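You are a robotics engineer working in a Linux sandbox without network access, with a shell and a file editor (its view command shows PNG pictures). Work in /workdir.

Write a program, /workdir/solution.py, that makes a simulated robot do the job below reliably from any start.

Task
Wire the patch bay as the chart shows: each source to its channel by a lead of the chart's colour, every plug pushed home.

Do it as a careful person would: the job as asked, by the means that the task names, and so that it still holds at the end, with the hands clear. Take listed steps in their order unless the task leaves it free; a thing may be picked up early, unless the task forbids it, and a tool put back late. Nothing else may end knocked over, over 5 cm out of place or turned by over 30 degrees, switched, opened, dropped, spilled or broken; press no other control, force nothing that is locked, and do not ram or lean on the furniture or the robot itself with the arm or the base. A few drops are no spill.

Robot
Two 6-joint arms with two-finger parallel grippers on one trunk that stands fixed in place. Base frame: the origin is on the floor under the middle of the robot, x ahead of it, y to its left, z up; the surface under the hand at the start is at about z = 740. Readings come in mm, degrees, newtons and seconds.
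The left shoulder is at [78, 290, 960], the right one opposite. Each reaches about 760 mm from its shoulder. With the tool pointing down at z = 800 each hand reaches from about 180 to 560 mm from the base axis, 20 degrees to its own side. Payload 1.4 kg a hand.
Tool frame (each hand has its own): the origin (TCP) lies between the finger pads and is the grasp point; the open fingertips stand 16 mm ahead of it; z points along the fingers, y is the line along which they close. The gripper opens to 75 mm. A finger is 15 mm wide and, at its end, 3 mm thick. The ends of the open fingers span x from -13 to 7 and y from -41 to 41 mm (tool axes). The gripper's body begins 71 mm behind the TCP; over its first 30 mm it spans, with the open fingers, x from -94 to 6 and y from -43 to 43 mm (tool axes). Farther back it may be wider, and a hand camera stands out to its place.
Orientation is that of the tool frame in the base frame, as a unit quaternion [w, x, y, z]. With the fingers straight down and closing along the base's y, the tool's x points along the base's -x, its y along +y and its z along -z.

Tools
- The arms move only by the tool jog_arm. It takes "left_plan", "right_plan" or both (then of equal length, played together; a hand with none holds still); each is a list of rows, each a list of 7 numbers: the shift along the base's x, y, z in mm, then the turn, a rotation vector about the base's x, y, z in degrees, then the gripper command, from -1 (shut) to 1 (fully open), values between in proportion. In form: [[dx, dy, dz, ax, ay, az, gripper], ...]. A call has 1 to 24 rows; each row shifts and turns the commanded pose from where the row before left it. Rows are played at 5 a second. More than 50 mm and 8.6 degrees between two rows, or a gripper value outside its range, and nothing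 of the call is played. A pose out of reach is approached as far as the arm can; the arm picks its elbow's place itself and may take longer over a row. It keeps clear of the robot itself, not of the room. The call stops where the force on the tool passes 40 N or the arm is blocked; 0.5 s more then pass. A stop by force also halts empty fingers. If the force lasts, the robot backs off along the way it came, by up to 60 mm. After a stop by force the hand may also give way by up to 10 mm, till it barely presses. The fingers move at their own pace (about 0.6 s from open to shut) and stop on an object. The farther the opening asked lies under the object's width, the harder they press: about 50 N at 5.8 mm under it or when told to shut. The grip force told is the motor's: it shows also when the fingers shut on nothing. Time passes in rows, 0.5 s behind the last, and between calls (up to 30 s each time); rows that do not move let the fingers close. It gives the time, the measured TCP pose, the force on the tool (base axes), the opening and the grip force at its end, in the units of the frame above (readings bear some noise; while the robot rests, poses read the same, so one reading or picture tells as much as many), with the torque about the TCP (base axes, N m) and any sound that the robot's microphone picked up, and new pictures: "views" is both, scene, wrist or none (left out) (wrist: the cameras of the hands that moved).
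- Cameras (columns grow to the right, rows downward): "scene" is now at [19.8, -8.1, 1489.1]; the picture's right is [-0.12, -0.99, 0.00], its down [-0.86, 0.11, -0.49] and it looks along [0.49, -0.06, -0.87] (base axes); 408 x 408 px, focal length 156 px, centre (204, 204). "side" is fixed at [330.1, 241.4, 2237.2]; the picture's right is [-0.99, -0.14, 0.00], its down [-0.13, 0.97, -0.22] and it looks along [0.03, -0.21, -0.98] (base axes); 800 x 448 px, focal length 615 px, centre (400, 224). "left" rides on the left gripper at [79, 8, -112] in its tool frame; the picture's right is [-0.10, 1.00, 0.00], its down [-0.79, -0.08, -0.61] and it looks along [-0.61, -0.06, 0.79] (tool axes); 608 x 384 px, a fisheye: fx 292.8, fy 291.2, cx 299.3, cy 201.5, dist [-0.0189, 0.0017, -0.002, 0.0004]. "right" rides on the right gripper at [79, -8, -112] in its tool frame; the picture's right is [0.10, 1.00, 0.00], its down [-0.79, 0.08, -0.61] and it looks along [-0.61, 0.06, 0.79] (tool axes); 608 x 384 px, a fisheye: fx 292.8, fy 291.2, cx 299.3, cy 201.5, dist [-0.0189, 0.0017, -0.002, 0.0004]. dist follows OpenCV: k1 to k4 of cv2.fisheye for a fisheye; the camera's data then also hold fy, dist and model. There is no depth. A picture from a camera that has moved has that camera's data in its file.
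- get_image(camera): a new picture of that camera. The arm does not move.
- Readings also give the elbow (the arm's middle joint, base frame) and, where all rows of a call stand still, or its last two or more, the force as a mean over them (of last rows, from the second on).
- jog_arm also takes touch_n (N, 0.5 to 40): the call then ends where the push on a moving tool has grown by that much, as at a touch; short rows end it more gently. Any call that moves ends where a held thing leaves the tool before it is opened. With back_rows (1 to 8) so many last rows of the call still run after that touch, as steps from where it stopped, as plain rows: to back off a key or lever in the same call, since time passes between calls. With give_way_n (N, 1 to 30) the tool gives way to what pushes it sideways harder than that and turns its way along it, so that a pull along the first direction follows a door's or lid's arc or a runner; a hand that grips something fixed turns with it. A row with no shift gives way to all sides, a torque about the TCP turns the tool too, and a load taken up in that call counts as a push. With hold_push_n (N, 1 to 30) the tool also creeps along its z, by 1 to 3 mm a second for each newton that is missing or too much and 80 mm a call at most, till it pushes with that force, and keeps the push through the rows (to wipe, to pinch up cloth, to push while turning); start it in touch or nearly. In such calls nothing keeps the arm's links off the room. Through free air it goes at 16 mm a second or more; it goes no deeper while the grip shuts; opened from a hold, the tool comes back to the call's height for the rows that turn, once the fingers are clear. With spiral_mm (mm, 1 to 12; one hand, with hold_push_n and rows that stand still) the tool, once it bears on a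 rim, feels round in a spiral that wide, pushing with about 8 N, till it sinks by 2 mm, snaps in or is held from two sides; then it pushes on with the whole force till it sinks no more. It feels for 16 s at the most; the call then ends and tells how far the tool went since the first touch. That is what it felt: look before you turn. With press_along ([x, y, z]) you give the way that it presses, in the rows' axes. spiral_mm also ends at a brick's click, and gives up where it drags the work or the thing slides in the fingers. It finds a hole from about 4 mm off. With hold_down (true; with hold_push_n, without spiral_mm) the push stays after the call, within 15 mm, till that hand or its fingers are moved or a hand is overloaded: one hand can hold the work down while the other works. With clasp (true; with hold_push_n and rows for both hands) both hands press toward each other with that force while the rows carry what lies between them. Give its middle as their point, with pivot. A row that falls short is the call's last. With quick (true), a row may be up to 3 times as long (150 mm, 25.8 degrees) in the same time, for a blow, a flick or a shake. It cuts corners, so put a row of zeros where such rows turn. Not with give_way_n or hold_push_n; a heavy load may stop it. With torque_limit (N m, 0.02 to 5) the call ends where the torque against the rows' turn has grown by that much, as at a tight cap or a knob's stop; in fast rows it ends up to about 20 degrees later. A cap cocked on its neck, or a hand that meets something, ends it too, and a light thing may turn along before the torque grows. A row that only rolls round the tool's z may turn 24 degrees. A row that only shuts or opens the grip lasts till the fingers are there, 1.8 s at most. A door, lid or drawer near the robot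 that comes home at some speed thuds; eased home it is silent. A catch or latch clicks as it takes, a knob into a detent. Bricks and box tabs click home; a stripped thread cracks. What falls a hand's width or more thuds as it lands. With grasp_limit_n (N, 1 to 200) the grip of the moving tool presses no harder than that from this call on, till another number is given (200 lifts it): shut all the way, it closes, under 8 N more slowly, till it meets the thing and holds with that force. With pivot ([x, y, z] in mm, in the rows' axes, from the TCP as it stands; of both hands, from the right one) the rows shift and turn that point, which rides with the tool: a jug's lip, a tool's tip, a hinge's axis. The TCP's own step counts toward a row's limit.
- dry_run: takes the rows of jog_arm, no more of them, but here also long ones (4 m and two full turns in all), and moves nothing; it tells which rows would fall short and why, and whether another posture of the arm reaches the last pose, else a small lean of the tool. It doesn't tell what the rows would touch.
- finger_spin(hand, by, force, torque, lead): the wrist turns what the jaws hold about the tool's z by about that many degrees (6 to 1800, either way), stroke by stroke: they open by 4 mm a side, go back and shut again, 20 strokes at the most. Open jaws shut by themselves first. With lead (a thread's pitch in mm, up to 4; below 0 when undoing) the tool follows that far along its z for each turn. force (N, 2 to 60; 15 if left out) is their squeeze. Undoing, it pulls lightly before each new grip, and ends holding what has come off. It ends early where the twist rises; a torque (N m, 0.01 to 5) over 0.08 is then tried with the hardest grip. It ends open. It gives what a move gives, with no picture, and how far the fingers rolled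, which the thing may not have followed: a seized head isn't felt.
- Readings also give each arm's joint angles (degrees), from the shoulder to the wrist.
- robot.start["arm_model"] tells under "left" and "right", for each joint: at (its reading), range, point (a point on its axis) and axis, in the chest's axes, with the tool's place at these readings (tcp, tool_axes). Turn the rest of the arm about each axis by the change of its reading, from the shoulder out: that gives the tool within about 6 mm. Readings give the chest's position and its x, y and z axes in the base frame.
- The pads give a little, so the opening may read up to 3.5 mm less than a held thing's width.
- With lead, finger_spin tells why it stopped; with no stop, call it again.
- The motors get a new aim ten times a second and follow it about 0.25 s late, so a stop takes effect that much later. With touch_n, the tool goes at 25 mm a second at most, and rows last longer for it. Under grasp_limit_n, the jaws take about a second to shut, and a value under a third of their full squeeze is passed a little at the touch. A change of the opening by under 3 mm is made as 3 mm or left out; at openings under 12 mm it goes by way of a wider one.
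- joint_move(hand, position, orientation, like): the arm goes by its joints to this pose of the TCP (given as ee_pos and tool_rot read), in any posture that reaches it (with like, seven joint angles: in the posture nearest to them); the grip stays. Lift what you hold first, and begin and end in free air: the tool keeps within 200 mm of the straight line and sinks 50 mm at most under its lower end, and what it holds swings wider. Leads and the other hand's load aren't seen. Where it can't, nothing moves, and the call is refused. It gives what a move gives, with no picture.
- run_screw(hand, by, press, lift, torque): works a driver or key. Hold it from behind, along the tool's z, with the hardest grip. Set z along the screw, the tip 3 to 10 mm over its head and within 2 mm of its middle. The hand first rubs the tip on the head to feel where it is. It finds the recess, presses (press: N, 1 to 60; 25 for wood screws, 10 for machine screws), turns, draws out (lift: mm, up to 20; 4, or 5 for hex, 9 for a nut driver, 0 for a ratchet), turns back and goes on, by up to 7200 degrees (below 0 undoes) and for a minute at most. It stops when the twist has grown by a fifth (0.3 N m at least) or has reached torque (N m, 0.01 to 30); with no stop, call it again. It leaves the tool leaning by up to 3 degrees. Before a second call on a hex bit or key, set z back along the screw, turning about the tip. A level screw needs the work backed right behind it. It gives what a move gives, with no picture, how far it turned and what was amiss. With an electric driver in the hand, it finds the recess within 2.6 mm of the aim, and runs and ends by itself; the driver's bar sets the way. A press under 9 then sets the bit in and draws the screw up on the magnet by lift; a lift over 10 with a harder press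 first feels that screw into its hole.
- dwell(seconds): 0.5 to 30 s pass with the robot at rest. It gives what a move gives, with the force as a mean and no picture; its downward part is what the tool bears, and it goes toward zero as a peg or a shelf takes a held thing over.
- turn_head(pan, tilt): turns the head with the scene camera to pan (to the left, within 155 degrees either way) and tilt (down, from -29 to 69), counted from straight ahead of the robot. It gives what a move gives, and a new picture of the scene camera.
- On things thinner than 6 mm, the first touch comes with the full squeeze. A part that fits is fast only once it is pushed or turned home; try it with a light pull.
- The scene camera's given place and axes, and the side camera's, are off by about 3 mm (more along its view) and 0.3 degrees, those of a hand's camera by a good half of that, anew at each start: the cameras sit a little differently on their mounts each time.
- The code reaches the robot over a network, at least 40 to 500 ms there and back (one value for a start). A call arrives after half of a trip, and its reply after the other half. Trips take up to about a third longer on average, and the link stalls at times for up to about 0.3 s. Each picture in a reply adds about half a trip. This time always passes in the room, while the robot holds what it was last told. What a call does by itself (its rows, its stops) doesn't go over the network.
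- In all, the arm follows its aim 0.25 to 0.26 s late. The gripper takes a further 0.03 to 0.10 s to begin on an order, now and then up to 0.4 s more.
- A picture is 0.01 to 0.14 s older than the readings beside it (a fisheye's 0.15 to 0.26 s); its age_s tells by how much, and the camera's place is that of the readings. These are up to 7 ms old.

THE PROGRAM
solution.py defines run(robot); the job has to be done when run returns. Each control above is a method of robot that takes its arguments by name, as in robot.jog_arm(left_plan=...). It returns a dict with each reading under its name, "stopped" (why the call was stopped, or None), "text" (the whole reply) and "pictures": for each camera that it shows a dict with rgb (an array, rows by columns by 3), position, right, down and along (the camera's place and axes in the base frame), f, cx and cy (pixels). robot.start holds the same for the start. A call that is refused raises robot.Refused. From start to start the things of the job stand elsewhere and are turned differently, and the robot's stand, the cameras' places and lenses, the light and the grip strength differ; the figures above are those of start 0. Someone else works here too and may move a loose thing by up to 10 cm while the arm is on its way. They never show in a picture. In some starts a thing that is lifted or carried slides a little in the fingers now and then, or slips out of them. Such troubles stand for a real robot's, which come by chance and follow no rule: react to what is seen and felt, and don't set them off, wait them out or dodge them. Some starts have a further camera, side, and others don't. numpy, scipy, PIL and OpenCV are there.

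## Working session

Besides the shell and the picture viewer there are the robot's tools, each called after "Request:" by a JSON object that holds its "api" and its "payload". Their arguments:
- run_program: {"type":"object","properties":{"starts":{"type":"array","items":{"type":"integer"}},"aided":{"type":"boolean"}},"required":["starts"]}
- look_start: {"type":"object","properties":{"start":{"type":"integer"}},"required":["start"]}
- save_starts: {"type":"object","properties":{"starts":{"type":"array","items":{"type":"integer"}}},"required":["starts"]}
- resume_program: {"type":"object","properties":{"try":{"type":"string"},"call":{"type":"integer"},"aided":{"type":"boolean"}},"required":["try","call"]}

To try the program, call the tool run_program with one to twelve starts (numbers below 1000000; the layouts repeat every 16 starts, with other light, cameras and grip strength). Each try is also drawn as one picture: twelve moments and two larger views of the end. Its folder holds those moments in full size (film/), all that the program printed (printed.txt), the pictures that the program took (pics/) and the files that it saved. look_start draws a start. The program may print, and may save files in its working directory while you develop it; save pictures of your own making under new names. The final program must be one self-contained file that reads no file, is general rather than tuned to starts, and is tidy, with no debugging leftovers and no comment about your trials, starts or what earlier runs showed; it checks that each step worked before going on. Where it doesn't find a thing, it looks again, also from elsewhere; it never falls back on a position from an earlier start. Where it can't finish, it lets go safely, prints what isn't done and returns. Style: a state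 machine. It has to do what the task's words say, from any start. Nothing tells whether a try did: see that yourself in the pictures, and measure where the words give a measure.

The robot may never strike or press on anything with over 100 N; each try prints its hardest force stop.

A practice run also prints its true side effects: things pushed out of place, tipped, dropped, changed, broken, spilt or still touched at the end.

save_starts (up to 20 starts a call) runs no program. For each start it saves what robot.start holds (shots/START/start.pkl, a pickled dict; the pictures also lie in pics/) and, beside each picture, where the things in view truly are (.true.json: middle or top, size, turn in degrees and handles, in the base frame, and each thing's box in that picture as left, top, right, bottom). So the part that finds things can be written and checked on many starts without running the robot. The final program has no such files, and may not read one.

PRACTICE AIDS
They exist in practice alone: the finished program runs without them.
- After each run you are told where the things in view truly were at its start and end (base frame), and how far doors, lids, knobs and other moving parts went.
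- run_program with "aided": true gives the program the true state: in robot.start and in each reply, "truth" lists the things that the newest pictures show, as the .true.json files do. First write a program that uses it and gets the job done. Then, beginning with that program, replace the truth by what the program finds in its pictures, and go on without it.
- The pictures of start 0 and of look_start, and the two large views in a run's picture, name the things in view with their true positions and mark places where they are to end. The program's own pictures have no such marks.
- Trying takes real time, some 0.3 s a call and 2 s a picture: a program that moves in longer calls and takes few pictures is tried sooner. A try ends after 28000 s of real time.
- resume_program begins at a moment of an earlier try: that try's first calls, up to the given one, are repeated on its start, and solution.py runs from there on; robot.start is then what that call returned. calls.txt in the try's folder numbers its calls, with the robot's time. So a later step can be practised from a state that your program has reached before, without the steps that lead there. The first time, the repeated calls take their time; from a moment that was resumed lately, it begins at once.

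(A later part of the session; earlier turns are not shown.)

```bash
cd /workdir && cat src/a_base.py src/b_arm.py
```

```text
import collections
import enum
import functools
import itertools
import re

import cv2
import numpy as np
from scipy.optimize import least_squares, linear_sum_assignment
from scipy.spatial import ConvexHull
from scipy.spatial.distance import cdist
from scipy.spatial.transform import Rotation

# ---------------------------------------------------------------------------
# Sizes of the things, in mm
# ---------------------------------------------------------------------------

TABLE_Z = 740.0
COLUMNS = 9
JACK_PITCH = 44.0
JACK_RING_RADIUS = 8.0
ROW_HEIGHTS = (70.0, 34.0)          # sources above, channels below
BAY_DEPTH, BAY_LENGTH, BAY_HEIGHT = 110.0, 428.0, 99.0
# Bay frame: origin at the foot of the front's middle, x into the bay, z up.
JACKS = np.array([[0.0, (COLUMNS // 2 - column) * JACK_PITCH, height]
                  for height in ROW_HEIGHTS for column in range(COLUMNS)])

PLUG_RADIUS = 7.0
PLUG_HALF = 17.0                    # half the length of the coloured body
PIN_LENGTH = 30.0
BOOT_LENGTH = 12.0
BOOT_RADII = (4.0, 2.8)
CORD_LENGTH = 270.0
CORD_RADIUS = 2.3
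COLOURS = ("red", "blue", "yellow")

UP = np.array([0.0, 0.0, 1.0])
NOWHERE = np.zeros((0, 3))                  # no points at all
CAMERA = np.array([79.0, 0.0, -112.0])      # in the tool's frame


# ---------------------------------------------------------------------------
# Geometry
# ---------------------------------------------------------------------------

def unit(v):
    v = np.asarray(v, float)
    return v / np.maximum(np.linalg.norm(v, axis=-1, keepdims=True), 1e-9)


def turn(vector):
    """Rotation matrix of a rotation vector in degrees."""
    return cv2.Rodrigues(np.radians(np.asarray(vector, float)))[0]


def turn_vector(matrix):
    return np.degrees(Rotation.from_matrix(matrix).as_rotvec())


def heading(yaw):
    return np.array([np.cos(np.radians(yaw)), np.sin(np.radians(yaw)), 0.0])


def yaw_of(v):
    return float(np.degrees(np.arctan2(v[1], v[0])))


def wrap(angle):
    return (angle + 180.0) % 360.0 - 180.0


def attitude(yaw, tilt, roll=0.0):
    """Tool axes: fingers down, swung forward by tilt, leant right by roll, turned by yaw."""
    return turn([0, 0, yaw]) @ turn([roll, 0, 0]) @ turn([0, -tilt, 0]) @ np.diag([-1.0, 1.0, -1.0])


def angles_of(rotation):
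    """The yaw, tilt and roll of an attitude."""
    yaw, roll, pitch = Rotation.from_matrix(rotation @ np.diag([-1.0, 1.0, -1.0])).as_euler("ZXY", degrees=True)
    return np.array([yaw, -pitch, roll])


class Frame:
    """A rigid pose: maps points of its own axes into those of its parent."""

    def __init__(self, origin, axes):
        self.origin, self.axes = np.array(origin, float), np.array(axes, float)

    def __call__(self, points):
        return np.asarray(points, float) @ self.axes.T + self.origin

    def __matmul__(self, other):
        return Frame(self(other.origin), self.axes @ other.axes)

    @property
    def inverse(self):
        return Frame(-self.axes.T @ self.origin, self.axes.T)

    def nudged(self, shift, rotation=(0, 0, 0), about=None):
        """Turned about a point (the origin unless given) and shifted, both in the parent's axes."""
        about, step = self.origin if about is None else about, turn(rotation)
        return Frame(about + step @ (self.origin - about) + shift, step @ self.axes)


def sample(image, uv):
    """Bilinear samples of an image at any array of pixel positions."""
    flat = np.nan_to_num(uv.reshape(-1, 2), nan=-9.0).astype(np.float32)
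    count = len(flat)
    flat = np.pad(flat, ((0, -count % 512), (0, 0))).reshape(-1, 512, 2)
    out = cv2.remap(image, flat, None, cv2.INTER_LINEAR, borderMode=cv2.BORDER_REPLICATE)
    return out.reshape((-1,) + image.shape[2:])[:count].reshape(uv.shape[:-1] + image.shape[2:])


class View:
    """A hand camera's picture and the camera's pose (axes: right, down, along)."""

    def __init__(self, picture, camera):
        self.rgb = np.asarray(picture["rgb"])
        self.focal = np.array([picture["f"], picture.get("fy", picture["f"])], float)
        self.centre = np.array([picture["cx"], picture["cy"]], float)
        self.dist = np.array(picture["dist"], float)
        self.camera = camera
        self.layers = {}

    def placed(self, camera):
        """The same picture with another camera pose."""
        other = object.__new__(View)
        other.__dict__.update(self.__dict__, camera=camera)
        return other

    def mask_hand(self, mount, opening):
        """Note which pixels show the room: those inside the lens's circle and off the long, black fingers."""
        height, width = self.rgb.shape[:2]
        grid = np.stack(np.meshgrid(np.arange(width), np.arange(height)), -1)
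        hand, half = np.zeros((height, width), np.uint8), opening / 2
        fingers = ((9, half + 7, 20), (-9, half + 7, 20), (9, half + 34, -45), (-94, half + 34, -50))
        for part in (fingers, ((9, 54, -52), (9, 60, -110), (-94, 54, -52))):
            corners = self.placed(mount).project([(x, side * y, z) for side in (-1, 1) for x, y, z in part])
            cv2.fillConvexPoly(hand, cv2.convexHull(np.round(corners).astype(np.int32)), 1)
        shade = cv2.morphologyEx(cv2.blur(self.rgb.max(-1), (3, 3)), cv2.MORPH_CLOSE, np.ones((41, 1)))
        dark = hand * (shade < 1.5 * np.percentile(shade[hand > 0], 40) + 18)
        lens = np.linalg.norm((grid - self.centre) / self.focal, axis=-1) < 1.02
        self.layers["clear"] = np.float32(lens & (cv2.dilate(dark, np.ones((5, 3))) == 0))

    def _stretch(self, theta):
        t, k = theta * theta, self.dist
        return 1 + t * (k[0] + t * (k[1] + t * (k[2] + t * k[3])))

    def project(self, points):
        local = (np.asarray(points, float) - self.camera.origin) @ self.camera.axes
        radius = np.maximum(np.hypot(local[..., 0], local[..., 1]), 1e-9)
        theta = np.minimum(np.arctan2(radius, local[..., 2]), 1.7)
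        return self.centre + self.focal * local[..., :2] * (theta * self._stretch(theta) / radius)[..., None]

    def rays(self, uv):
        xy = (np.asarray(uv, float) - self.centre) / self.focal
        bent = np.maximum(np.linalg.norm(xy, axis=-1), 1e-9)
        theta = bent
        for _ in range(5):
            theta = bent / self._stretch(theta)
        local = np.concatenate([xy * (np.sin(theta) / bent)[..., None], np.cos(theta)[..., None]], -1)
        return local @ self.camera.axes.T

    def shows(self, uv, margin=3):
        """Which pixel positions lie in the picture and inside the lens's circle."""
        height, width = self.rgb.shape[:2]
        return ((uv[..., 0] > margin) & (uv[..., 0] < width - 1 - margin)
                & (uv[..., 1] > margin) & (uv[..., 1] < height - 1 - margin)
                & (np.linalg.norm((uv - self.centre) / self.focal, axis=-1) < 1.02))

    def clear(self, uv):
        """Which pixel positions show the room rather than the gripper."""
        return self.shows(uv) & (sample(self.layers["clear"], uv) > 0.99)

    def layer(self, name):
        """Brightness, how strongly each pixel has one of the leads' colours, or whether it lies at any of them."""
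        if name not in self.layers:
            smooth = cv2.GaussianBlur(self.rgb.astype(np.float32), (0, 0), 0.6)
            r, g, b = cv2.split(smooth)
            self.layers.update(
                grey=(r + g + b) / 3,
                red=(r - np.maximum(g, b)) / (r + g + 24),
                blue=(b - r) / (b + r + 24),
                yellow=(g - b) / (g + b + 24) - 1.5 * np.maximum((r - g) / (r + g + 24) - 0.2, 0))
            strongest = np.max([self.layers[colour] for colour in COLOURS], 0)
            self.layers["coloured"] = cv2.dilate(np.float32(strongest > 0.22), np.ones((5, 5)))
        return self.layers[name]

    def chroma(self, colour):
        """A colour difference that is zero for greys; unlike a ratio, it keeps edges where they are."""
        if "chroma " + colour not in self.layers:
            r, g, b = cv2.split(cv2.GaussianBlur(self.rgb.astype(np.float32), (0, 0), 0.6))
            self.layers.update({"chroma red": r - g, "chroma blue": b - r, "chroma yellow": g - b})
        return self.layers["chroma " + colour]


# ---------------------------------------------------------------------------
# Arms
# ---------------------------------------------------------------------------

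class Setback(Exception):
    """A step did not work; the job looks again and plans anew."""


class Chain:
    """An arm's kinematics, from the model that the robot gives."""

    USED = [0, 1, 3, 4, 5, 6]       # of the seven angles in a reading, one never moves

    def __init__(self, start, hand):
        model = start["arm_model"][hand]
        chest = Frame(start["chest position"], np.array(start["chest axes"], float).T)
        self.zero = np.array(model["at"], float)[self.USED]
        self.low, self.high = np.array(model["range"], float)[self.USED].T
        self.points = chest(model["point"])[self.USED]
        self.hinges = unit(np.array(model["axis"], float)[self.USED] @ chest.axes.T)
        u, _, v = np.linalg.svd(chest.axes @ np.array(model["tool_axes"], float).T)
        self.tool = Frame(chest(model["tcp"]), u @ v)

    def links(self, joints):
        """The tool's pose, and each joint's point and axis."""
        rotation, shift = np.eye(3), np.zeros(3)
        points, hinges = np.empty((6, 3)), np.empty((6, 3))
        for i in range(6):
            points[i], hinges[i] = rotation @ self.points[i] + shift, rotation @ self.hinges[i]
            step = turn(hinges[i] * (joints[i] - self.zero[i]))
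            rotation, shift = step @ rotation, step @ (shift - points[i]) + points[i]
        return Frame(shift, rotation) @ self.tool, points, hinges

    def pose(self, joints):
        return self.links(joints)[0]

    def jacobian(self, joints, point=None):
        """Shift of a point on the tool (mm) and turn of the tool (degrees) per degree of each joint."""
        tool, points, hinges = self.links(joints)
        lever = (tool.origin if point is None else point) - points
        return np.vstack([np.radians(np.cross(hinges, lever).T), hinges.T])

    def solve(self, pose):
        """Joint angles, elbow up, for a tool pose; None if it is too far. Limits are not checked.

        The first joint swings the arm's plane, the next three bend in it, and the last two meet
        in the wrist, so the angles follow in closed form.
        """
        def swing(hinge, a, b):
            return np.degrees(np.arctan2(hinge @ np.cross(a, b), a @ b - (a @ hinge) * (b @ hinge)))

        p, h, change = self.points, self.hinges, pose @ self.tool.inverse
        wrist = p[5] + h[5] * ((p[4] - p[5]) @ h[5])
        goal = change(wrist)
        first = swing(h[0], wrist - p[0], goal - p[0])
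        back = turn(-first * h[0])
        rotation, goal = back @ change.axes, back @ (goal - p[0]) + p[0]
        last = rotation @ h[5]
        if abs(last @ h[1]) > 0.9995:
            return None
        sideways = unit(np.cross(last, h[1])) * np.sign(np.cross(h[5], h[1]) @ h[4])
        pitch = swing(h[1], h[4], sideways)
        level = turn(pitch * h[1])
        fifth = swing(h[4], h[5], level.T @ last)
        sixth = swing(h[5], h[4], (level @ turn(fifth * h[4])).T @ rotation @ h[4])
        upper, fore, reach = (v - h[1] * (v @ h[1]) for v in (
            p[2] - p[1], p[3] - p[2], goal - level @ (wrist - p[3]) - p[1]))
        cosine = (reach @ reach - upper @ upper - fore @ fore) / (2 * np.linalg.norm(upper) * np.linalg.norm(fore))
        if abs(cosine) > 1:
            return None
        bend = swing(h[1], upper, fore)
        third = np.sign(bend) * np.degrees(np.arccos(cosine)) - bend
        second = swing(h[1], upper + turn(third * h[1]) @ fore, reach)
        senses = np.sign(h[1:4] @ h[1])
        return wrap(self.zero + [first, *(senses * [second, third, pitch - second - third]), fifth, sixth])

    def polish(self, joints, pose):
        """Joint angles that meet a pose exactly, from angles that nearly do."""
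        for _ in range(2):
            tool = self.pose(joints)
            error = np.concatenate([pose.origin - tool.origin, turn_vector(pose.axes @ tool.axes.T)])
            joints = joints + np.linalg.lstsq(self.jacobian(joints), error, rcond=1e-4)[0]
        return joints


def gap(a, b):
    """Distance (mm) and angle (degrees) between two poses."""
    return np.linalg.norm(b.origin - a.origin), np.linalg.norm(turn_vector(b.axes @ a.axes.T))


class Arm:
    """One soft arm, steered in joint angles so that friction, backlash and give can be made up for."""

    STIFFNESS = np.array([80.0, 80.0, 80.0, 10.0, 10.0, 10.0])      # N m per radian
    FRICTION = np.array([0.48, 1.1, 0.88, 0.8, 0.64, 0.54])         # degrees that a moving joint lags
    BACKLASH = np.array([0.15, 0.1, 0.05, 0.55, 0.6, 1.4])          # degrees that a link trails its motor
    MARGINS = np.array([[4.0, 4.0, 30.0, 4.0, 6.0, 4.0],            # degrees kept from the joints' lower limits
                        [4.0, 4.0, 10.0, 4.0, 6.0, 4.0]])           # and from their upper ones
    LAST_ROOM = -2.5                                                # how far corrections may eat into them
    MOST_LAG = (176.0, 34.0)                                        # a little more counts as a blocked arm
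    GIRTHS = np.repeat([68.0, 68.0, 52.0, 40.0, 52.0], 6)           # room that the robot keeps round the skeleton

    def __init__(self, robot, hand):
        self.robot, self.hand, self.side = robot, hand, 1 if hand == "left" else -1
        self.fellow = None          # the other arm
        self.chain = Chain(robot.start, hand)
        self.offsets = np.zeros(6)
        self.lags = np.array([-self.FRICTION, self.FRICTION])
        self.aim = self.reading = self.chain.polish(self.chain.zero, self.read_pose(robot.start))
        self.sense = np.zeros(6)
        self.opening = self.width = robot.start[hand + "_grip_width"]
        self.mount = None
        self.view = None
        self.gripped = None         # where a plug was meant to sit in the fingers, in the tool's frame
        self.held = None            # where it was last seen to sit

    # -- where the arm is

    def read_pose(self, reply):
        w, x, y, z = reply[self.hand + "_tool_rot"]
        return Frame(reply[self.hand + "_ee_pos"], Rotation.from_quat([x, y, z, w]).as_matrix())

    @property
    def joints(self):
        """The best guess of the true joint angles."""
        return self.reading + self.offsets - self.BACKLASH * np.tanh((self.aim - self.reading) / 0.3)

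    @property
    def pose(self):
        return self.chain.pose(self.joints)

    def room(self, pose):
        """Degrees that all joints have to spare in a pose; below zero if it lies beyond the arm.

        Each 2 mm between the hand's camera and the robot's own stand count as a degree.
        """
        joints = self.chain.solve(pose)
        if joints is None:
            return -90.0
        joints, (x, _, z) = joints - self.offsets, pose(CAMERA)
        spare = np.array([joints - self.chain.low, self.chain.high - joints]) - self.MARGINS
        return float(min(spare.min(), (x - np.interp(z, (880, 910), (202, 158))) / 2))

    def solve(self, pose, spare=0.0):
        """True joint angles for a pose, or None if it lies beyond the arm."""
        return self.chain.polish(self.chain.solve(pose), pose) if self.room(pose) > spare else None

    def radial(self, point):
        """The yaw in which the arm reaches a point without turning its wrist."""
        return yaw_of(point - self.chain.points[0])

    def skeleton(self, joints):
        """Points along the forearm, the hand and the camera's bracket."""
        pose, (_, _, elbow, pitch, _, wrist), _ = self.chain.links(joints)
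        palm = pose([-30, 0, -60])
        ends = ((elbow, pitch), (pitch, wrist), (wrist, palm), (palm, pose.origin), (wrist, pose(CAMERA)))
        return np.vstack([np.linspace(a, b, 6) for a, b in ends])

    def distance(self, joints, others):
        """How much room is left between this arm and its fellow."""
        return (cdist(self.skeleton(joints), self.fellow.skeleton(others)) - np.add.outer(self.GIRTHS, self.GIRTHS)).min()

    def give(self, joints, force, point=None):
        """Degrees by which the motors must aim past the joints to bear with a pure force on a point of the tool."""
        return np.degrees(np.degrees(self.chain.jacobian(joints, point)[:3]).T @ force / 1000 / self.STIFFNESS)

    def way(self, direction):
        """Degrees of each joint per mm of straight travel."""
        return np.linalg.solve(self.chain.jacobian(self.joints), np.concatenate([unit(direction), np.zeros(3)]))

    # -- talking to the robot

    def take(self, reply):
        """Note what a reply tells of this arm. After a stop, both arms aim at where they are."""
        read = self.read_pose(reply)
        self.reading = self.chain.polish(np.array(reply[self.hand + "_joint angles"], float)[Chain.USED], read)
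        self.width = reply[self.hand + "_grip_width"]
        if reply["stopped"]:
            self.aim = self.reading
        picture = reply["pictures"].get(self.hand)
        if picture is not None:
            if self.mount is None:
                u, _, v = np.linalg.svd(np.array([picture[k] for k in ("right", "down", "along")], float).T)
                self.mount = read.inverse @ Frame(picture["position"], u @ v)
            self.view = View(picture, self.pose @ self.mount)
            self.view.mask_hand(self.mount, self.width)

    def send(self, aims, look):
        """Play one call, with a row for each aim."""
        aims = [self.aim] + aims
        poses, grip = [self.chain.pose(aim) for aim in aims], float(np.clip(self.opening / 37.5 - 1, -1, 1))
        rows = [[*np.round([*(b.origin - a.origin), *turn_vector(b.axes @ a.axes.T)], 6).tolist(), grip]
                for a, b in zip(poses, poses[1:])]
        reply = self.robot.jog_arm(**{self.hand + "_plan": rows}, **({"views": "wrist"} if look else {}))
        self.aim = aims[-1]
        short = re.search(r"out of reach.*\(row (\d+): ([^;]*); short by ([\d.]+) mm", reply["text"])
        if short:
            row = int(short[1])
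            missing = min(float(short[3]) / (gap(poses[row - 1], poses[row])[0] + 1e-6), 1)
            self.aim = aims[row] + missing * (aims[row - 1] - aims[row])
        self.take(reply)
        self.fellow.take(reply)
        if reply["stopped"] or short:
            raise Setback(f"the {self.hand} arm: {reply['stopped'] or short[2]}")

    def play(self, aims, rest=1, look=False, opening=None):
        """Send the motors through these aims, one a row, and wait `rest` rows."""
        if opening is not None:
            self.opening = opening
        rows = [self.aim]
        for aim in aims:
            distance, angle = gap(self.chain.pose(rows[-1]), self.chain.pose(aim))
            rows += list(np.linspace(rows[-1], aim, int(max(distance / 44, angle / 7.5)) + 2)[1:])
        rows = rows[1:] + rows[-1:] * (rest + look)
        calls = -(-len(rows) // 24)
        for call in range(calls):
            self.send(rows[call * len(rows) // calls:(call + 1) * len(rows) // calls], look and call == calls - 1)

    def trim(self, lag, spread):
        """In free air the motors lag by about so much; take anything more as an error in the reckoned aim.

        A nearly straight arm tells too little for that; gives whether the aim was checked.
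        """
        bent = self.reading[2] > self.chain.low[2] + 55
        if bent:
            self.aim = self.reading + np.clip(self.aim - self.reading, lag - spread * self.FRICTION, lag + spread * self.FRICTION)
        return bent

    def grip(self, opening, look=False):
        self.play([], rest=4, look=look, opening=opening)

    # -- moving

    def paced(self, path, speed):
        """Joint angles along a path, one set a row, easing in and out."""
        poses = [self.chain.pose(joints) for joints in path]
        costs = [max(distance / speed, angle / min(7.0, speed / 4), np.abs(b - a).max() / 9)
                 for (distance, angle), a, b in zip(map(gap, poses, poses[1:]), path, path[1:])]
        marks = np.concatenate([[0], np.cumsum(costs)])
        count = int(np.ceil(marks[-1])) + 2
        paces = np.minimum(np.minimum(np.arange(1, count + 1) / 2, (np.arange(count, 0, -1) / 3) ** 1.5), 1)
        stations = np.cumsum(paces) / paces.sum() * marks[-1]
        return np.array([np.interp(stations, marks, column) for column in np.transpose(path)]).T

    def aims_for(self, targets):
        """Motor aims that bring the links to these true angles against friction and backlash."""
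        aims, here = [], self.joints
        for target in targets:
            moving = np.abs(target - here) > 0.04
            self.sense = np.where(moving, np.sign(target - here), self.sense)
            here = np.where(moving, target, here)
            lag = np.where(self.sense > 0, self.lags[1], self.lags[0]) * np.abs(self.sense)
            aims.append(target - self.offsets + self.sense * self.BACKLASH + lag)
        return aims

    def line(self, start, end):
        """Joint angles along a straight line, leaving out what is beyond reach on the way."""
        first, last = angles_of(start.axes), angles_of(end.axes)
        count = int(max(np.linalg.norm(end.origin - start.origin) / 25, np.abs(last - first).max() / 8)) + 1
        poses = [Frame(start.origin + share * (end.origin - start.origin), attitude(*(first + share * (last - first))))
                 for share in np.linspace(0, 1, count + 1)[1:]]
        return [self.solve(pose, self.LAST_ROOM) for pose in poses if self.room(pose) > self.LAST_ROOM]

    def follow(self, *poses, speed=40.0, **options):
        """Go in straight lines through poses, as far as they are within reach."""
        path = [self.joints] * 2
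        for start, end in zip((self.pose,) + poses, poses):
            path += self.line(start, end)
        self.play(self.aims_for(self.paced(path, speed)), **options)

    def move(self, *poses, **options):
        """Follow poses to the last one, which has to be within reach."""
        if self.room(poses[-1]) < self.LAST_ROOM:
            raise Setback(f"the {self.hand} arm can't reach {np.round(poses[-1].origin)}")
        self.follow(*poses, **options)

    def settle(self, pose, direction, run=8.0, **options):
        """Come to a pose exactly, by a run-up in which every joint already turns as it will next."""
        target = self.solve(pose, self.LAST_ROOM)
        if target is None:
            raise Setback(f"the {self.hand} arm can't reach {np.round(pose.origin)}")
        way = np.linalg.solve(self.chain.jacobian(target), np.concatenate([unit(direction), np.zeros(3)]))
        sense = np.where(way < 0, -1.0, 1.0)
        back = target - run * way - sense * (0.1 + 0.3 * self.FRICTION + 0.3 * self.BACKLASH)
        there = list(self.paced([self.joints, back], 25.0)[1:])
        ahead = [back + share * (target - back) for share in (0.0, 0.35, 0.65, 0.85, 0.95, 1.0)]
        self.play(self.aims_for(there + ahead), **options)
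        if self.trim(sense * self.FRICTION, 1.0):
            self.lags[(sense > 0).astype(int), np.arange(6)] = self.aim - self.reading

    def bounded(self, give):
        """As much of a give as the robot allows."""
        here = self.chain.pose(self.reading)
        for share in 0.985 ** np.arange(90):
            aim = self.reading + share * give
            if (np.all(np.array(gap(here, self.chain.pose(aim))) < self.MOST_LAG)
                    and np.all((aim > self.chain.low + 2) & (aim < self.chain.high - 2))):
                break
        return share * give

    def press(self, force, point, advance=0.0, wiggle=0.0, rows=4, **options):
        """Bear with a pure force on a point of the tool, expecting it to yield by `advance` mm.

        With a wiggle, the tool then circles about that point by so many degrees, which frees a canted pin.
        """
        way = self.way(force)
        give = self.bounded(self.give(self.joints, force, point) + advance * way + np.where(way > 0, self.lags[1], self.lags[0]))
        aims = list(np.linspace(self.aim, self.reading + give, rows + 1)[1:])
        if wiggle:
            across = unit(np.cross(UP, force))
            turns = np.hstack([np.zeros((2, 3)), wiggle * np.array([across, np.cross(unit(force), across)])])
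            swings = np.linalg.solve(self.chain.jacobian(self.joints, point), turns.T)
            aims += [self.reading + self.bounded(give + size * swings @ heading(45 * row)[:2])
                     for row, size in enumerate([0.5] + [1] * 8 + [0.5, 0])]
        self.play(aims, **options)

    def relax(self, **options):
        """Stop bearing on anything."""
        for rows in (5, 1):
            self.play(np.linspace(self.aim, self.reading, rows + 1)[1:], **(options if rows == 1 else {"rest": 0}))
```

```bash
cd /workdir && cat src/h_cell.py src/i_fitter.py
```

```text
# ---------------------------------------------------------------------------
# The work place: both arms, and what they have seen of it
# ---------------------------------------------------------------------------

class Cell:
    """Moves the arms about without hitting anything and keeps track of the bay."""

    SAFE_Z = TABLE_Z + 165.0
    # Camera places in the bay's frame, where along the front each looks, and the hand's roll.
    BAY_VIEWS = {
        "right": (((-200, -130, 165), -110, 0), ((-230, -270, 220), -40, 12), ((-250, 40, 300), -70, -12),
                  ((-200, 90, 165), 100, 0)),
        "left": (((-230, 320, 220), 80, -12), ((-230, 370, 180), 60, 8), ((-250, 210, 300), 130, 12),
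                 ((-200, 150, 165), 110, 0))}

    def __init__(self, robot):
        self.left, self.right = Arm(robot, "left"), Arm(robot, "right")
        self.left.fellow, self.right.fellow = self.arms = (self.right, self.left)
        self.panel = Panel()
        self.bay = Frame([480.0, -100.0, TABLE_Z], np.eye(3))
        self.aside = set()
        self.leads = []             # what lies on the table
        self.filled = {}            # the colour of the plug in each jack that has one

    def obstacles(self, jacks=()):
        """Boxes, in the bay's frame, round the bay, the chart, the plugs in their jacks and those to come."""
        boxes = [((0, -BAY_LENGTH / 2, -20), (BAY_DEPTH, BAY_LENGTH / 2, BAY_HEIGHT)),
                 ((125, -218, -20), (380, 240, 170)), ((180, -218, -20), (380, 240, 345))]
        return np.array(boxes + [((-62, y - 8, -20), (0, y + 8, z + 8)) for _, y, z in JACKS[[*self.filled, *jacks]]], float)

    def hand_clearance(self, pose, jacks=()):
        """How far a hand in a pose keeps from the obstacles."""
        return box_clearance((self.bay.inverse @ pose)(HAND), self.obstacles(jacks)).min()

    def travel(self, arm, pose, height=SAFE_Z, alone=True, **options):
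        """Go to a pose over the top of things, and round the front of the chart."""
        if alone:
            self.step_aside(arm.fellow)
        self.aside.discard(arm.hand)

        def exit_from(end):
            x, y, z = end.origin
            limit = self.bay([-40, 0, 0])[0]
            return [Frame([stop, y, max(z, height)], end.axes) for stop in ([x, limit] if x > limit else [x])]

        near = np.linalg.norm((pose.origin - arm.pose.origin)[:2]) < 60
        stops = exit_from(arm.pose)[:1] + exit_from(pose)[:1] if near else exit_from(arm.pose) + exit_from(pose)[::-1]
        arm.move(*stops, pose, **options)
        arm.trim(0.0, 3.5)

    @staticmethod
    def rest_pose(arm):
        return Frame([300, arm.side * 480, 1010], attitude(arm.side * 15, 15))

    def step_aside(self, arm):
        if arm.hand not in self.aside:
            self.travel(arm, self.rest_pose(arm), alone=False, rest=0)
            self.aside.add(arm.hand)

    @staticmethod
    def gaze(camera, target, roll=0.0):
        """A tool pose that puts the camera at a place and shows the target just clear of the fingertips."""
        ray = np.asarray(target, float) - camera
        axes = attitude(yaw_of(ray), np.degrees(np.arctan2(np.hypot(*ray[:2]), -ray[2])) - 17.0, roll)
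        return Frame(camera - axes @ CAMERA, axes)

    def look_from(self, arm, pose):
        """A picture from a pose, with the fingers shut; None if the pose is out of reach."""
        if arm.solve(pose) is None:
            return None
        self.travel(arm, pose, look=True, opening=1.0)
        return arm.view

    def find_bay(self):
        """Look for the bay's front from several places until both its ends show."""
        for arm, y, z in ((self.right, -130, 980), (self.right, -250, 1020), (self.left, 60, 1000), (self.right, -60, 900)):
            view = self.look_from(arm, self.gaze(np.array([215.0, y, z]), [480, y, TABLE_Z + 40]))
            if view is None:
                continue
            guesses = self.panel.search(view, Frame([480, y, TABLE_Z], np.eye(3)), range(-120, 121, 15),
                                        range(-20, 21, 5), (-5, -2.5, 0, 2.5, 5), (42, 240))
            bay, agreeing = self.panel.best_fit(view, guesses[:6])
            columns = np.round([patch[1] / JACK_PITCH - 0.5 for patch in self.panel.patches])[agreeing]
            if len(agreeing) >= 12 and columns.min() <= 0 and columns.max() >= COLUMNS - 1:
                self.bay = upright(bay)
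                return
        raise Setback("the patch bay wasn't found")

    def calibrate(self):
        """Look at the bay from many poses, to learn its front and the arms' true joint angles."""
        sightings, views = [], []
        for arm in self.arms:
            for camera, along, roll in self.BAY_VIEWS[arm.hand]:
                view = self.look_from(arm, self.gaze(self.bay(camera), self.bay([0, along, 50]), roll))
                if view is None:
                    continue
                guesses = self.panel.search(view, self.bay, range(-30, 31, 15), (-6, -3, 0, 3, 6), (-4, -2, 0, 2, 4), (42, 60))
                bay, agreeing = self.panel.best_fit(view, guesses[:4])
                if len(agreeing) >= 8:
                    sightings.append((arm, arm.joints - arm.offsets, arm.pose.inverse @ bay))
                    views.append((view, bay))
        if min(sum(sighting[0] is arm for sighting in sightings) for arm in self.arms) < 2:
            raise Setback("the bay's front showed in too few pictures")
        self.bay, misses = calibrate(self.arms, sightings, self.bay)
        if np.median(misses) > 8 or np.sum(misses > 20) > 1:
            raise Setback("the pictures of the bay disagree")
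        self.panel.learn([pair for pair, miss in zip(views, misses) if miss < 20])
        return misses

    def chart_views(self):
        for arm, camera in ((self.right, (-170, -20, 400)), (self.right, (-130, -110, 370)), (self.left, (-150, 190, 400))):
            view = self.look_from(arm, self.gaze(self.bay(camera), self.bay([200, 0, 260])))
            if view is not None:
                yield view

    def survey(self, point, arm=None, yaw=0.0, height=310.0):
        """Look at the table round a point, as steeply from above as an arm allows, and note what lies there."""
        arms = sorted(self.arms, key=lambda other: (other is not arm, -other.side * point[1]))
        for tilts, arm, share in itertools.product(((-10, -5, 0, 5), (10, 15, 20, 25, 30)), arms, (0.0, 0.5, 1.0)):
            for tilt in tilts:
                facing = yaw + share * (arm.radial(point) - yaw)
                camera = point * [1, 1, 0] + (TABLE_Z + height) * UP - height * np.tan(np.radians(tilt + 16)) * heading(facing)
                axes = attitude(facing, tilt)
                pose = Frame(camera - axes @ CAMERA, axes)
                if self.hand_clearance(pose) > 30 and self.look_from(arm, pose) is not None:
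                    self.note(arm.view)
                    return

    def note(self, view):
        """Bring the list of leads up to date with a picture."""
        def missing(plug):
            around = plug.centre + 35 * np.array([heading(yaw) for yaw in range(0, 360, 45)])
            return table_shows(view, self.bay, around, 48.0).all() and not any(lead.has(plug) for lead in seen)

        seen = [lead for lead in find_leads(view, self.bay) if lead.slant < 52]
        self.leads = [lead for lead in self.leads if lead.jack is not None or not any(map(missing, lead.plugs))]
        for lead in seen:
            same = [old for old in self.leads if old not in seen and any(map(old.has, lead.plugs))]
            if not any(old.jack is not None or len(old.plugs) > len(lead.plugs) or old.slant + 12 < lead.slant > 40
                       for old in same):
                self.leads = [old for old in self.leads if old not in same] + [lead]

    def half_plugged(self, jack, plug):
        """The lead that runs from a jack to a plug on the table."""
        return Lead(plug.colour, [plug], cord_between(plug, jack_plug(self.bay, jack, plug.colour)), jack)

    def loop(self, wire):
        """The lead of a finished wire."""
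        return Lead(wire.colour, [], cord_between(*(jack_plug(self.bay, jack, wire.colour) for jack in wire.jacks)))


# ---------------------------------------------------------------------------
# Handling the leads
# ---------------------------------------------------------------------------

# How an arm stands to a jack: its roll about the plug, and the jacks that must be empty for that.
Stance = collections.namedtuple("Stance", "cost arm jack roll empty")


class Fitter(Cell):
    """Picks plugs up, carries and lays their leads, and pushes them into the jacks."""

    LANE = -125.0                   # bay x along which leads are carried and laid
    HOME_DEPTH = 28.0               # a pin that shows less deep than this isn't home
    SURE_DEPTH = 29.2               # and one that shows deeper than this is
    FORCES = (16.0, 21.0, 24.0, 24.0) + (28.0,) * 4
    PULLS = (8.0, 12.0, 16.0, 20.0, 24.0, 28.0, 32.0)
    HOLD_FORCE = 28.0
    NUDGES = ((0, 0.5), (0, 2.2), (0, -1), (2.2, 0.5), (-2.2, 0.5), (0, -2.5))      # aims at a jack: leftward and up

    def __init__(self, robot):
        super().__init__(robot)
        self.seen_bay = self.bay    # as the working hand's last picture shows it
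        self.holder = None          # the arm that is at the bay's top
        self.depths = {}            # how deep each plug was last seen in its jack

    # -- picking up and putting down

    @staticmethod
    def hover(pose):
        return pose.nudged(45 * UP + 10 * np.cross(pose.axes[:, 1], UP))

    @staticmethod
    def see_lying(arm, plug, raised, reach):
        """From over it, find a plug within reach of where it is thought to lie: on the table, or raised on cords."""
        guess = Plug(plug.colour, [*plug.centre[:2], TABLE_Z + PLUG_RADIUS + 2 * raised], heading(plug.yaw))
        shifts = np.arange(-reach, reach + 1, 1.5)
        found = fit_plug(arm.view, guess, np.cross(UP, guess.axis), (14, 14, 1.2 + 2 * raised, 14, 1.5 + 3 * raised),
                         (shifts[::2], shifts, (0,), (-14, -7, 0, 7, 14), (0,)))
        if found.quality < 0.55:
            raise Setback(f"the {plug.colour} plug isn't where it was")
        return found

    @staticmethod
    def shut_at(arm, pose, grip):
        """Come down to a pose with the fingers' ends on the table, and shut them."""
        above = pose.nudged(15 * UP)
        for _ in range(2):
            arm.settle(above, -UP, run=10, rest=0)
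            if np.linalg.norm((arm.pose.origin - above.origin)[:2]) < 4:
                break
        arm.move(pose.nudged(-2 * UP), speed=12, rest=0)
        arm.press(-2.0 * UP, arm.pose([7, 0, 16]), rows=2, rest=0)
        arm.grip(0.0, look=True)
        if grip.askew and arm.width > 13.2:
            arm.grip(arm.width + 8)
            arm.grip(0.0, look=True)
        if not 10.0 < arm.width < 14.5:
            arm.grip(grip.opening)
            raise Setback("the fingers didn't close on the plug alone")

    def pick(self, arm, plug, grip):
        """Take a plug from the table, anew if it sits too far forward or back in the fingers, and lift it a little."""
        pose, arm.gripped = grip.on(plug), grip.held(plug.colour)
        forward = pose.axes @ arm.gripped.axis
        pose = pose.nudged(2 * forward)
        for allowed in (5.5, 7.0, np.inf):
            self.shut_at(arm, pose, grip)
            found = self.fit_held(arm)
            slid = (found.centre - arm.gripped.centre) @ arm.gripped.axis
            if found.quality < 0.5 or abs(slid) < allowed or arm.room(pose.nudged(slid * forward)) < arm.LAST_ROOM + 1:
                break
            arm.grip(grip.opening)
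            arm.follow(pose.nudged(18 * UP), speed=15, rest=0)
            pose = pose.nudged(slid * forward)
        arm.held = arm.gripped
        arm.follow(self.hover(pose), speed=20, look=True)
        self.see_held(arm)

    @staticmethod
    def fit_held(arm):
        return fit_plug(arm.view.placed(arm.mount), arm.gripped, np.array([0.0, 1.0, 0.0]), (3, 3, 3, 0.7, 7),
                        ((-6, 0, 6, 12), np.arange(-4, 5), np.arange(-7, 8), (0,), np.arange(-15, 16, 3)))

    def see_held(self, arm):
        """Find the plug between the fingers in the newest picture."""
        found = self.fit_held(arm)
        if arm.width < 9 or found.quality < 0.38:
            raise Setback(f"the {found.colour} plug doesn't show between the fingers")
        arm.held = found

    def put_down(self, arm, spot):
        """Set the held plug on the table and let go."""
        pose = pose_for(arm.held, spot)
        arm.move(pose.nudged(25 * UP), pose.nudged(-3 * UP), speed=15, rest=0)
        arm.held = None
        arm.play([arm.reading], rest=0)
        arm.grip(26.0)
        arm.follow(pose.nudged(45 * UP), speed=25, rest=0)

    # -- carrying

    @staticmethod
    def hanging(arm, held, point, height):
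        """A pose in which the lead's other plug hangs with its tip at a height over a point, or None."""
        for tilt in (55, 42, 68, 30):
            axes = attitude(arm.radial(point), tilt)
            pose = Frame(point * [1, 1, 0] + (TABLE_Z + height) * UP - hanging_tip(held, axes), axes)
            if arm.room(pose) > 0:
                return pose
        return None

    def carry(self, arm, start, goal):
        """Lift the held lead clear of the table and take it round the bay to hang still over a point."""
        x, y, _ = self.bay.inverse(start)
        first = np.array([min(x, 20), y if x < -40 else np.sign(y) * max(abs(y), BAY_LENGTH / 2 + 80), 0])
        last = self.bay.inverse(goal)
        corners = [first]
        if abs(first[1] - last[1]) > 60:
            corners.append([min(self.LANE, first[0]), first[1], 0])
        corners = self.bay(corners + [last])
        poses = [arm.pose.nudged(max(TABLE_Z + 130 - arm.pose.origin[2], 0) * UP)]
        for a, b in zip(corners, corners[1:]):
            for point in np.linspace(a, b, int(np.linalg.norm(b - a) / 70) + 2)[:-1]:
                poses += list(filter(None, (self.hanging(arm, arm.held, point, height) for height in (110, 80, 50, 20, -10))))[:1]
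        end = self.hanging(arm, arm.held, goal, 25)
        if end is None:
            raise Setback(f"the {arm.hand} arm can't lift the lead there")
        arm.move(*poses, end, speed=30, rest=15)

    @staticmethod
    def lay(arm, landing, end, **options):
        """Lower a hanging lead so that its other plug tips over into the landing; then go on to a pose."""
        touching = arm.pose.nudged(-25 * UP)
        arm.move(touching, touching.nudged(-45 * landing.axis - 45 * UP), end, speed=18, **options)

    def bring(self, arm, end, **options):
        """Take a plug to a pose in a bow over what lies between, and clear of the plugs in their jacks."""
        x, y, z = self.bay.inverse((arm.pose.origin + end.origin) / 2)
        middle = self.bay([min(x, self.LANE + 10) if abs(y) < BAY_LENGTH / 2 + 50 else x, y, max(z, 110)])
        arm.move(Frame(middle, attitude(*(angles_of(arm.pose.axes) + angles_of(end.axes)) / 2)), end, speed=22, **options)

    # -- plugging in

    def slant(self, stance):
        """The direction in which the hand stands off from the plug, as seen along the jack."""
        return self.bay.axes @ turn([stance.roll, 0, 0]) @ UP

    def at_jack(self, held, stance, depth, bay=None):
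        """The pose in which a held plug's tip is so far in its jack."""
        return pose_for(held, jack_plug(bay or self.seen_bay, stance.jack, held.colour, depth), stance.roll)

    def over_jack(self, held, stance):
        """The pose from which the hand looks at the jack before it goes down to it."""
        offset = 60 * self.slant(stance)
        return self.at_jack(held, stance, -28, self.bay).nudged(offset + (135 - JACKS[stance.jack, 2] - offset[2]) * UP)

    def see_bay(self, arm, anew=False):
        """Find the bay in the newest picture: afresh, or close to where the last one showed it."""
        bay, count = self.panel.locate(arm.view, self.bay) if anew else self.panel.track(arm.view, self.seen_bay)
        if count < (9 if anew else 5):
            raise Setback("the bay's front doesn't show")
        self.seen_bay = bay
        if anew and count >= 14 and gap(upright(bay), self.bay)[0] > 20:
            self.bay = upright(bay)

    def tip_place(self, arm, jack):
        """Where the held plug's tip is from the jack's mouth, in the bay's axes."""
        self.see_bay(arm)
        self.see_held(arm)
        return self.seen_bay.inverse(arm.pose(arm.held.tip)) - JACKS[jack]

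    def enter(self, stance):
        """From over a jack, bring the pin into its mouth."""
        arm, jack = stance.arm, stance.jack
        self.see_bay(arm, anew=True)
        self.see_held(arm)
        lower = self.at_jack(arm.held, stance, -22)
        beside = lower.nudged(60 * self.slant(stance))
        arm.move(beside.nudged((arm.pose.origin[2] - beside.origin[2]) * UP), beside, lower, speed=20, look=True)
        self.see_bay(arm)
        for nudge in self.NUDGES:
            offset = np.array([0, *nudge])
            for _ in range(5):
                pose = self.at_jack(arm.held, stance, -5).nudged(self.seen_bay.axes @ offset)
                arm.settle(pose, self.seen_bay.axes[:, 0], look=True)
                miss = self.tip_place(arm, jack) - offset - [-5, 0, 0]
                askew = np.linalg.norm(np.cross(arm.pose.axes @ arm.held.axis, self.seen_bay.axes[:, 0]))
                if np.hypot(*miss[1:]) < 1.3 and abs(miss[0]) < 4 and askew < 0.04:
                    break
            inward = self.seen_bay.axes[:, 0]
            arm.play([arm.aim + step * arm.way(inward) for step in np.linspace(0, 10 - miss[0], 5)[1:]], rest=0)
            arm.press(6.0 * inward, arm.pose(arm.held.tip), advance=7, look=True)
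            depth, *aside = self.tip_place(arm, jack)
            if depth > 7.5 and np.hypot(*aside) < 2.5:
                self.depths[jack] = depth
                return
            arm.relax(rest=0)
        raise Setback(f"the plug didn't find {jack_name(jack)}")

    def hold_pose(self, arm, jack, beside, berth=0.0):
        """A pose in which a hand can press on the bay's top while the other pushes from the pose `beside`, or None.

        The robot keeps its arms' aims apart, so these must be clear of each other as well as the arms.
        """
        pusher, options = arm.fellow, []
        pushing = pusher.chain.solve(beside)
        give = pusher.give(pushing, 26 * self.bay.axes[:, 0])
        for y, yaw, tilt in itertools.product(np.linspace(-190, 190, 20), (-90, -65, -40), (10, 25, 40)):
            away = arm.side * (y - JACKS[jack, 1])
            if away > 0:
                options.append((abs(away - 110) / 100 + tilt / 60 + (yaw + 90) / 100, y, arm.side * yaw, tilt))
        for _, y, yaw, tilt in sorted(options):
            axes = self.bay.axes @ attitude(yaw, tilt)
            pose = Frame(self.bay([BAY_DEPTH / 2, y, BAY_HEIGHT]) - axes @ [0, 0, 17], axes)
            if arm.room(pose) > 2 and arm.room(pose.nudged(45 * UP)) > 0:
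                joints = arm.chain.solve(pose)
                pressing = joints + arm.give(joints, -self.HOLD_FORCE * UP)
                if arm.distance(joints, pushing) > 12 and all(
                        arm.distance(pressing, pushing + share * give) > berth for share in (1.0, 0.65, 0.3)):
                    return pose
        return None

    def hold_bay(self, stance, berth=0.0):
        """Press on the bay's top, so that it stays put while the other hand pushes; if it can be, with a wider berth."""
        arm, usual = stance.arm.fellow, self.at_jack(USUAL_HOLD, stance, 12, self.bay)
        poses = (self.hold_pose(arm, stance.jack, beside, room)
                 for room in (berth, berth / 2, 0.0) for beside in (stance.arm.pose, usual))
        pose = next(filter(None, poses), None)
        if pose is None:
            raise Setback("no hand can hold the bay")
        self.aside.discard(arm.hand)
        self.holder = arm
        arm.move(pose.nudged(self.bay.axes @ [-30, arm.side * 110, 90]), pose.nudged(40 * UP), opening=1.0, rest=0)
        arm.move(pose.nudged(-5 * UP), speed=15, rest=0)
        arm.press(-self.HOLD_FORCE * UP, arm.pose([0, 0, 17]), advance=1)

    def let_go_bay(self):
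        """Stop pushing and take the holding hand away; where the robot finds it too close, that hand leans aside first."""
        arm = self.holder
        for last_try in (False, False, False, True):
            try:
                arm.fellow.relax()
                break
            except Setback:
                if last_try:
                    raise
                arm.play([arm.aim + 20 * arm.way(arm.side * self.bay.axes[:, 1])], rest=0)
        arm.relax(rest=0)
        arm.move(arm.pose.nudged(40 * UP), self.rest_pose(arm), rest=0)
        self.holder = None
        self.aside.add(arm.hand)

    def seat(self, stance, berth):
        """Push the entered plug home, harder and harder, and once more when it seems to be there."""
        arm, jack, last = stance.arm, stance.jack, 0.0
        self.hold_bay(stance, berth)
        for force in self.FORCES:
            force = min(force, 22.0) if last > self.HOME_DEPTH + 2 else force
            arm.press(force * self.seen_bay.axes[:, 0], arm.pose(arm.held.tip), advance=4, wiggle=2.5, look=True)
            self.depths[jack] = depth = self.tip_place(arm, jack)[0]
            if last > self.HOME_DEPTH and (depth < last + 1.5 or depth > PIN_LENGTH + 3):
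                break
            last = depth
        self.let_go_bay()

    def pull(self, stance):
        """Draw the held plug out of its jack, pulling a little upward so that the hand stays off the table."""
        arm, inward = stance.arm, self.seen_bay.axes[:, 0]
        self.hold_bay(stance)
        start = arm.pose(arm.held.tip)
        for force in self.PULLS:
            arm.press(force * (0.45 * UP - inward), start - 15 * inward, wiggle=2.5)
            if (start - arm.pose(arm.held.tip)) @ inward > 20:
                return self.let_go_bay()
        raise Setback(f"the plug doesn't come out of {jack_name(stance.jack)}")

    def back_off(self, stance):
        """Take the held plug out of the jack's mouth and clear of the other plugs."""
        arm, back = stance.arm, -self.bay.axes[:, 0]
        way = np.clip(self.seen_bay.inverse(arm.pose(arm.held.tip))[0] + 18, 0, 45)
        arm.follow(arm.pose.nudged(way * back), arm.pose.nudged((way + 5) * back + 60 * self.slant(stance)), speed=15)

    def release(self, stance):
        """Let go of a plug in its jack and draw back to look at it."""
        arm, back, slant = stance.arm, -self.seen_bay.axes[:, 0], self.slant(stance)
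        arm.held = None
        arm.grip(21.0)
        arm.follow(*(arm.pose.nudged(way) for way in (14 * slant + 5 * back, 45 * slant + 20 * back,
                                                      50 * slant + 25 * (back + UP))), speed=20, look=True)

    def depth_seen(self, view, jack, colour):
        """How deep a picture shows a plug in its jack: zero if the jack is empty, None if it doesn't show."""
        bay = self.seen_bay
        if jack in self.panel.matches(view, bay, 2, 0.97)[2]:
            return 0.0
        found = fit_plug(view, jack_plug(bay, jack, colour), bay.axes[:, 1], (12, 0.7, 0.7, 1.5, 1.5),
                         (np.arange(-24, 3, 2), (0,), (0,), (0,), (0,)))
        return float(bay.inverse(found.tip)[0]) if found.quality > 0.55 else None

    def regrip(self, stance, colour, depth):
        """From over it, take hold again of a plug that is part of the way in its jack."""
        arm, held, slant = stance.arm, PLUGGING_GRIPS[0].held(colour), self.slant(stance)
        pose = self.at_jack(held, stance, depth - 2)
        arm.move(pose.nudged(55 * slant), speed=20, rest=0, opening=24.0)
        arm.settle(pose.nudged(25 * slant), -slant, look=True)
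        self.see_bay(arm)
        arm.settle(self.at_jack(held, stance, depth - 2), -slant, run=15)
        arm.grip(0.0, look=True)
        arm.gripped = arm.held = held
        self.tip_place(arm, stance.jack)
```

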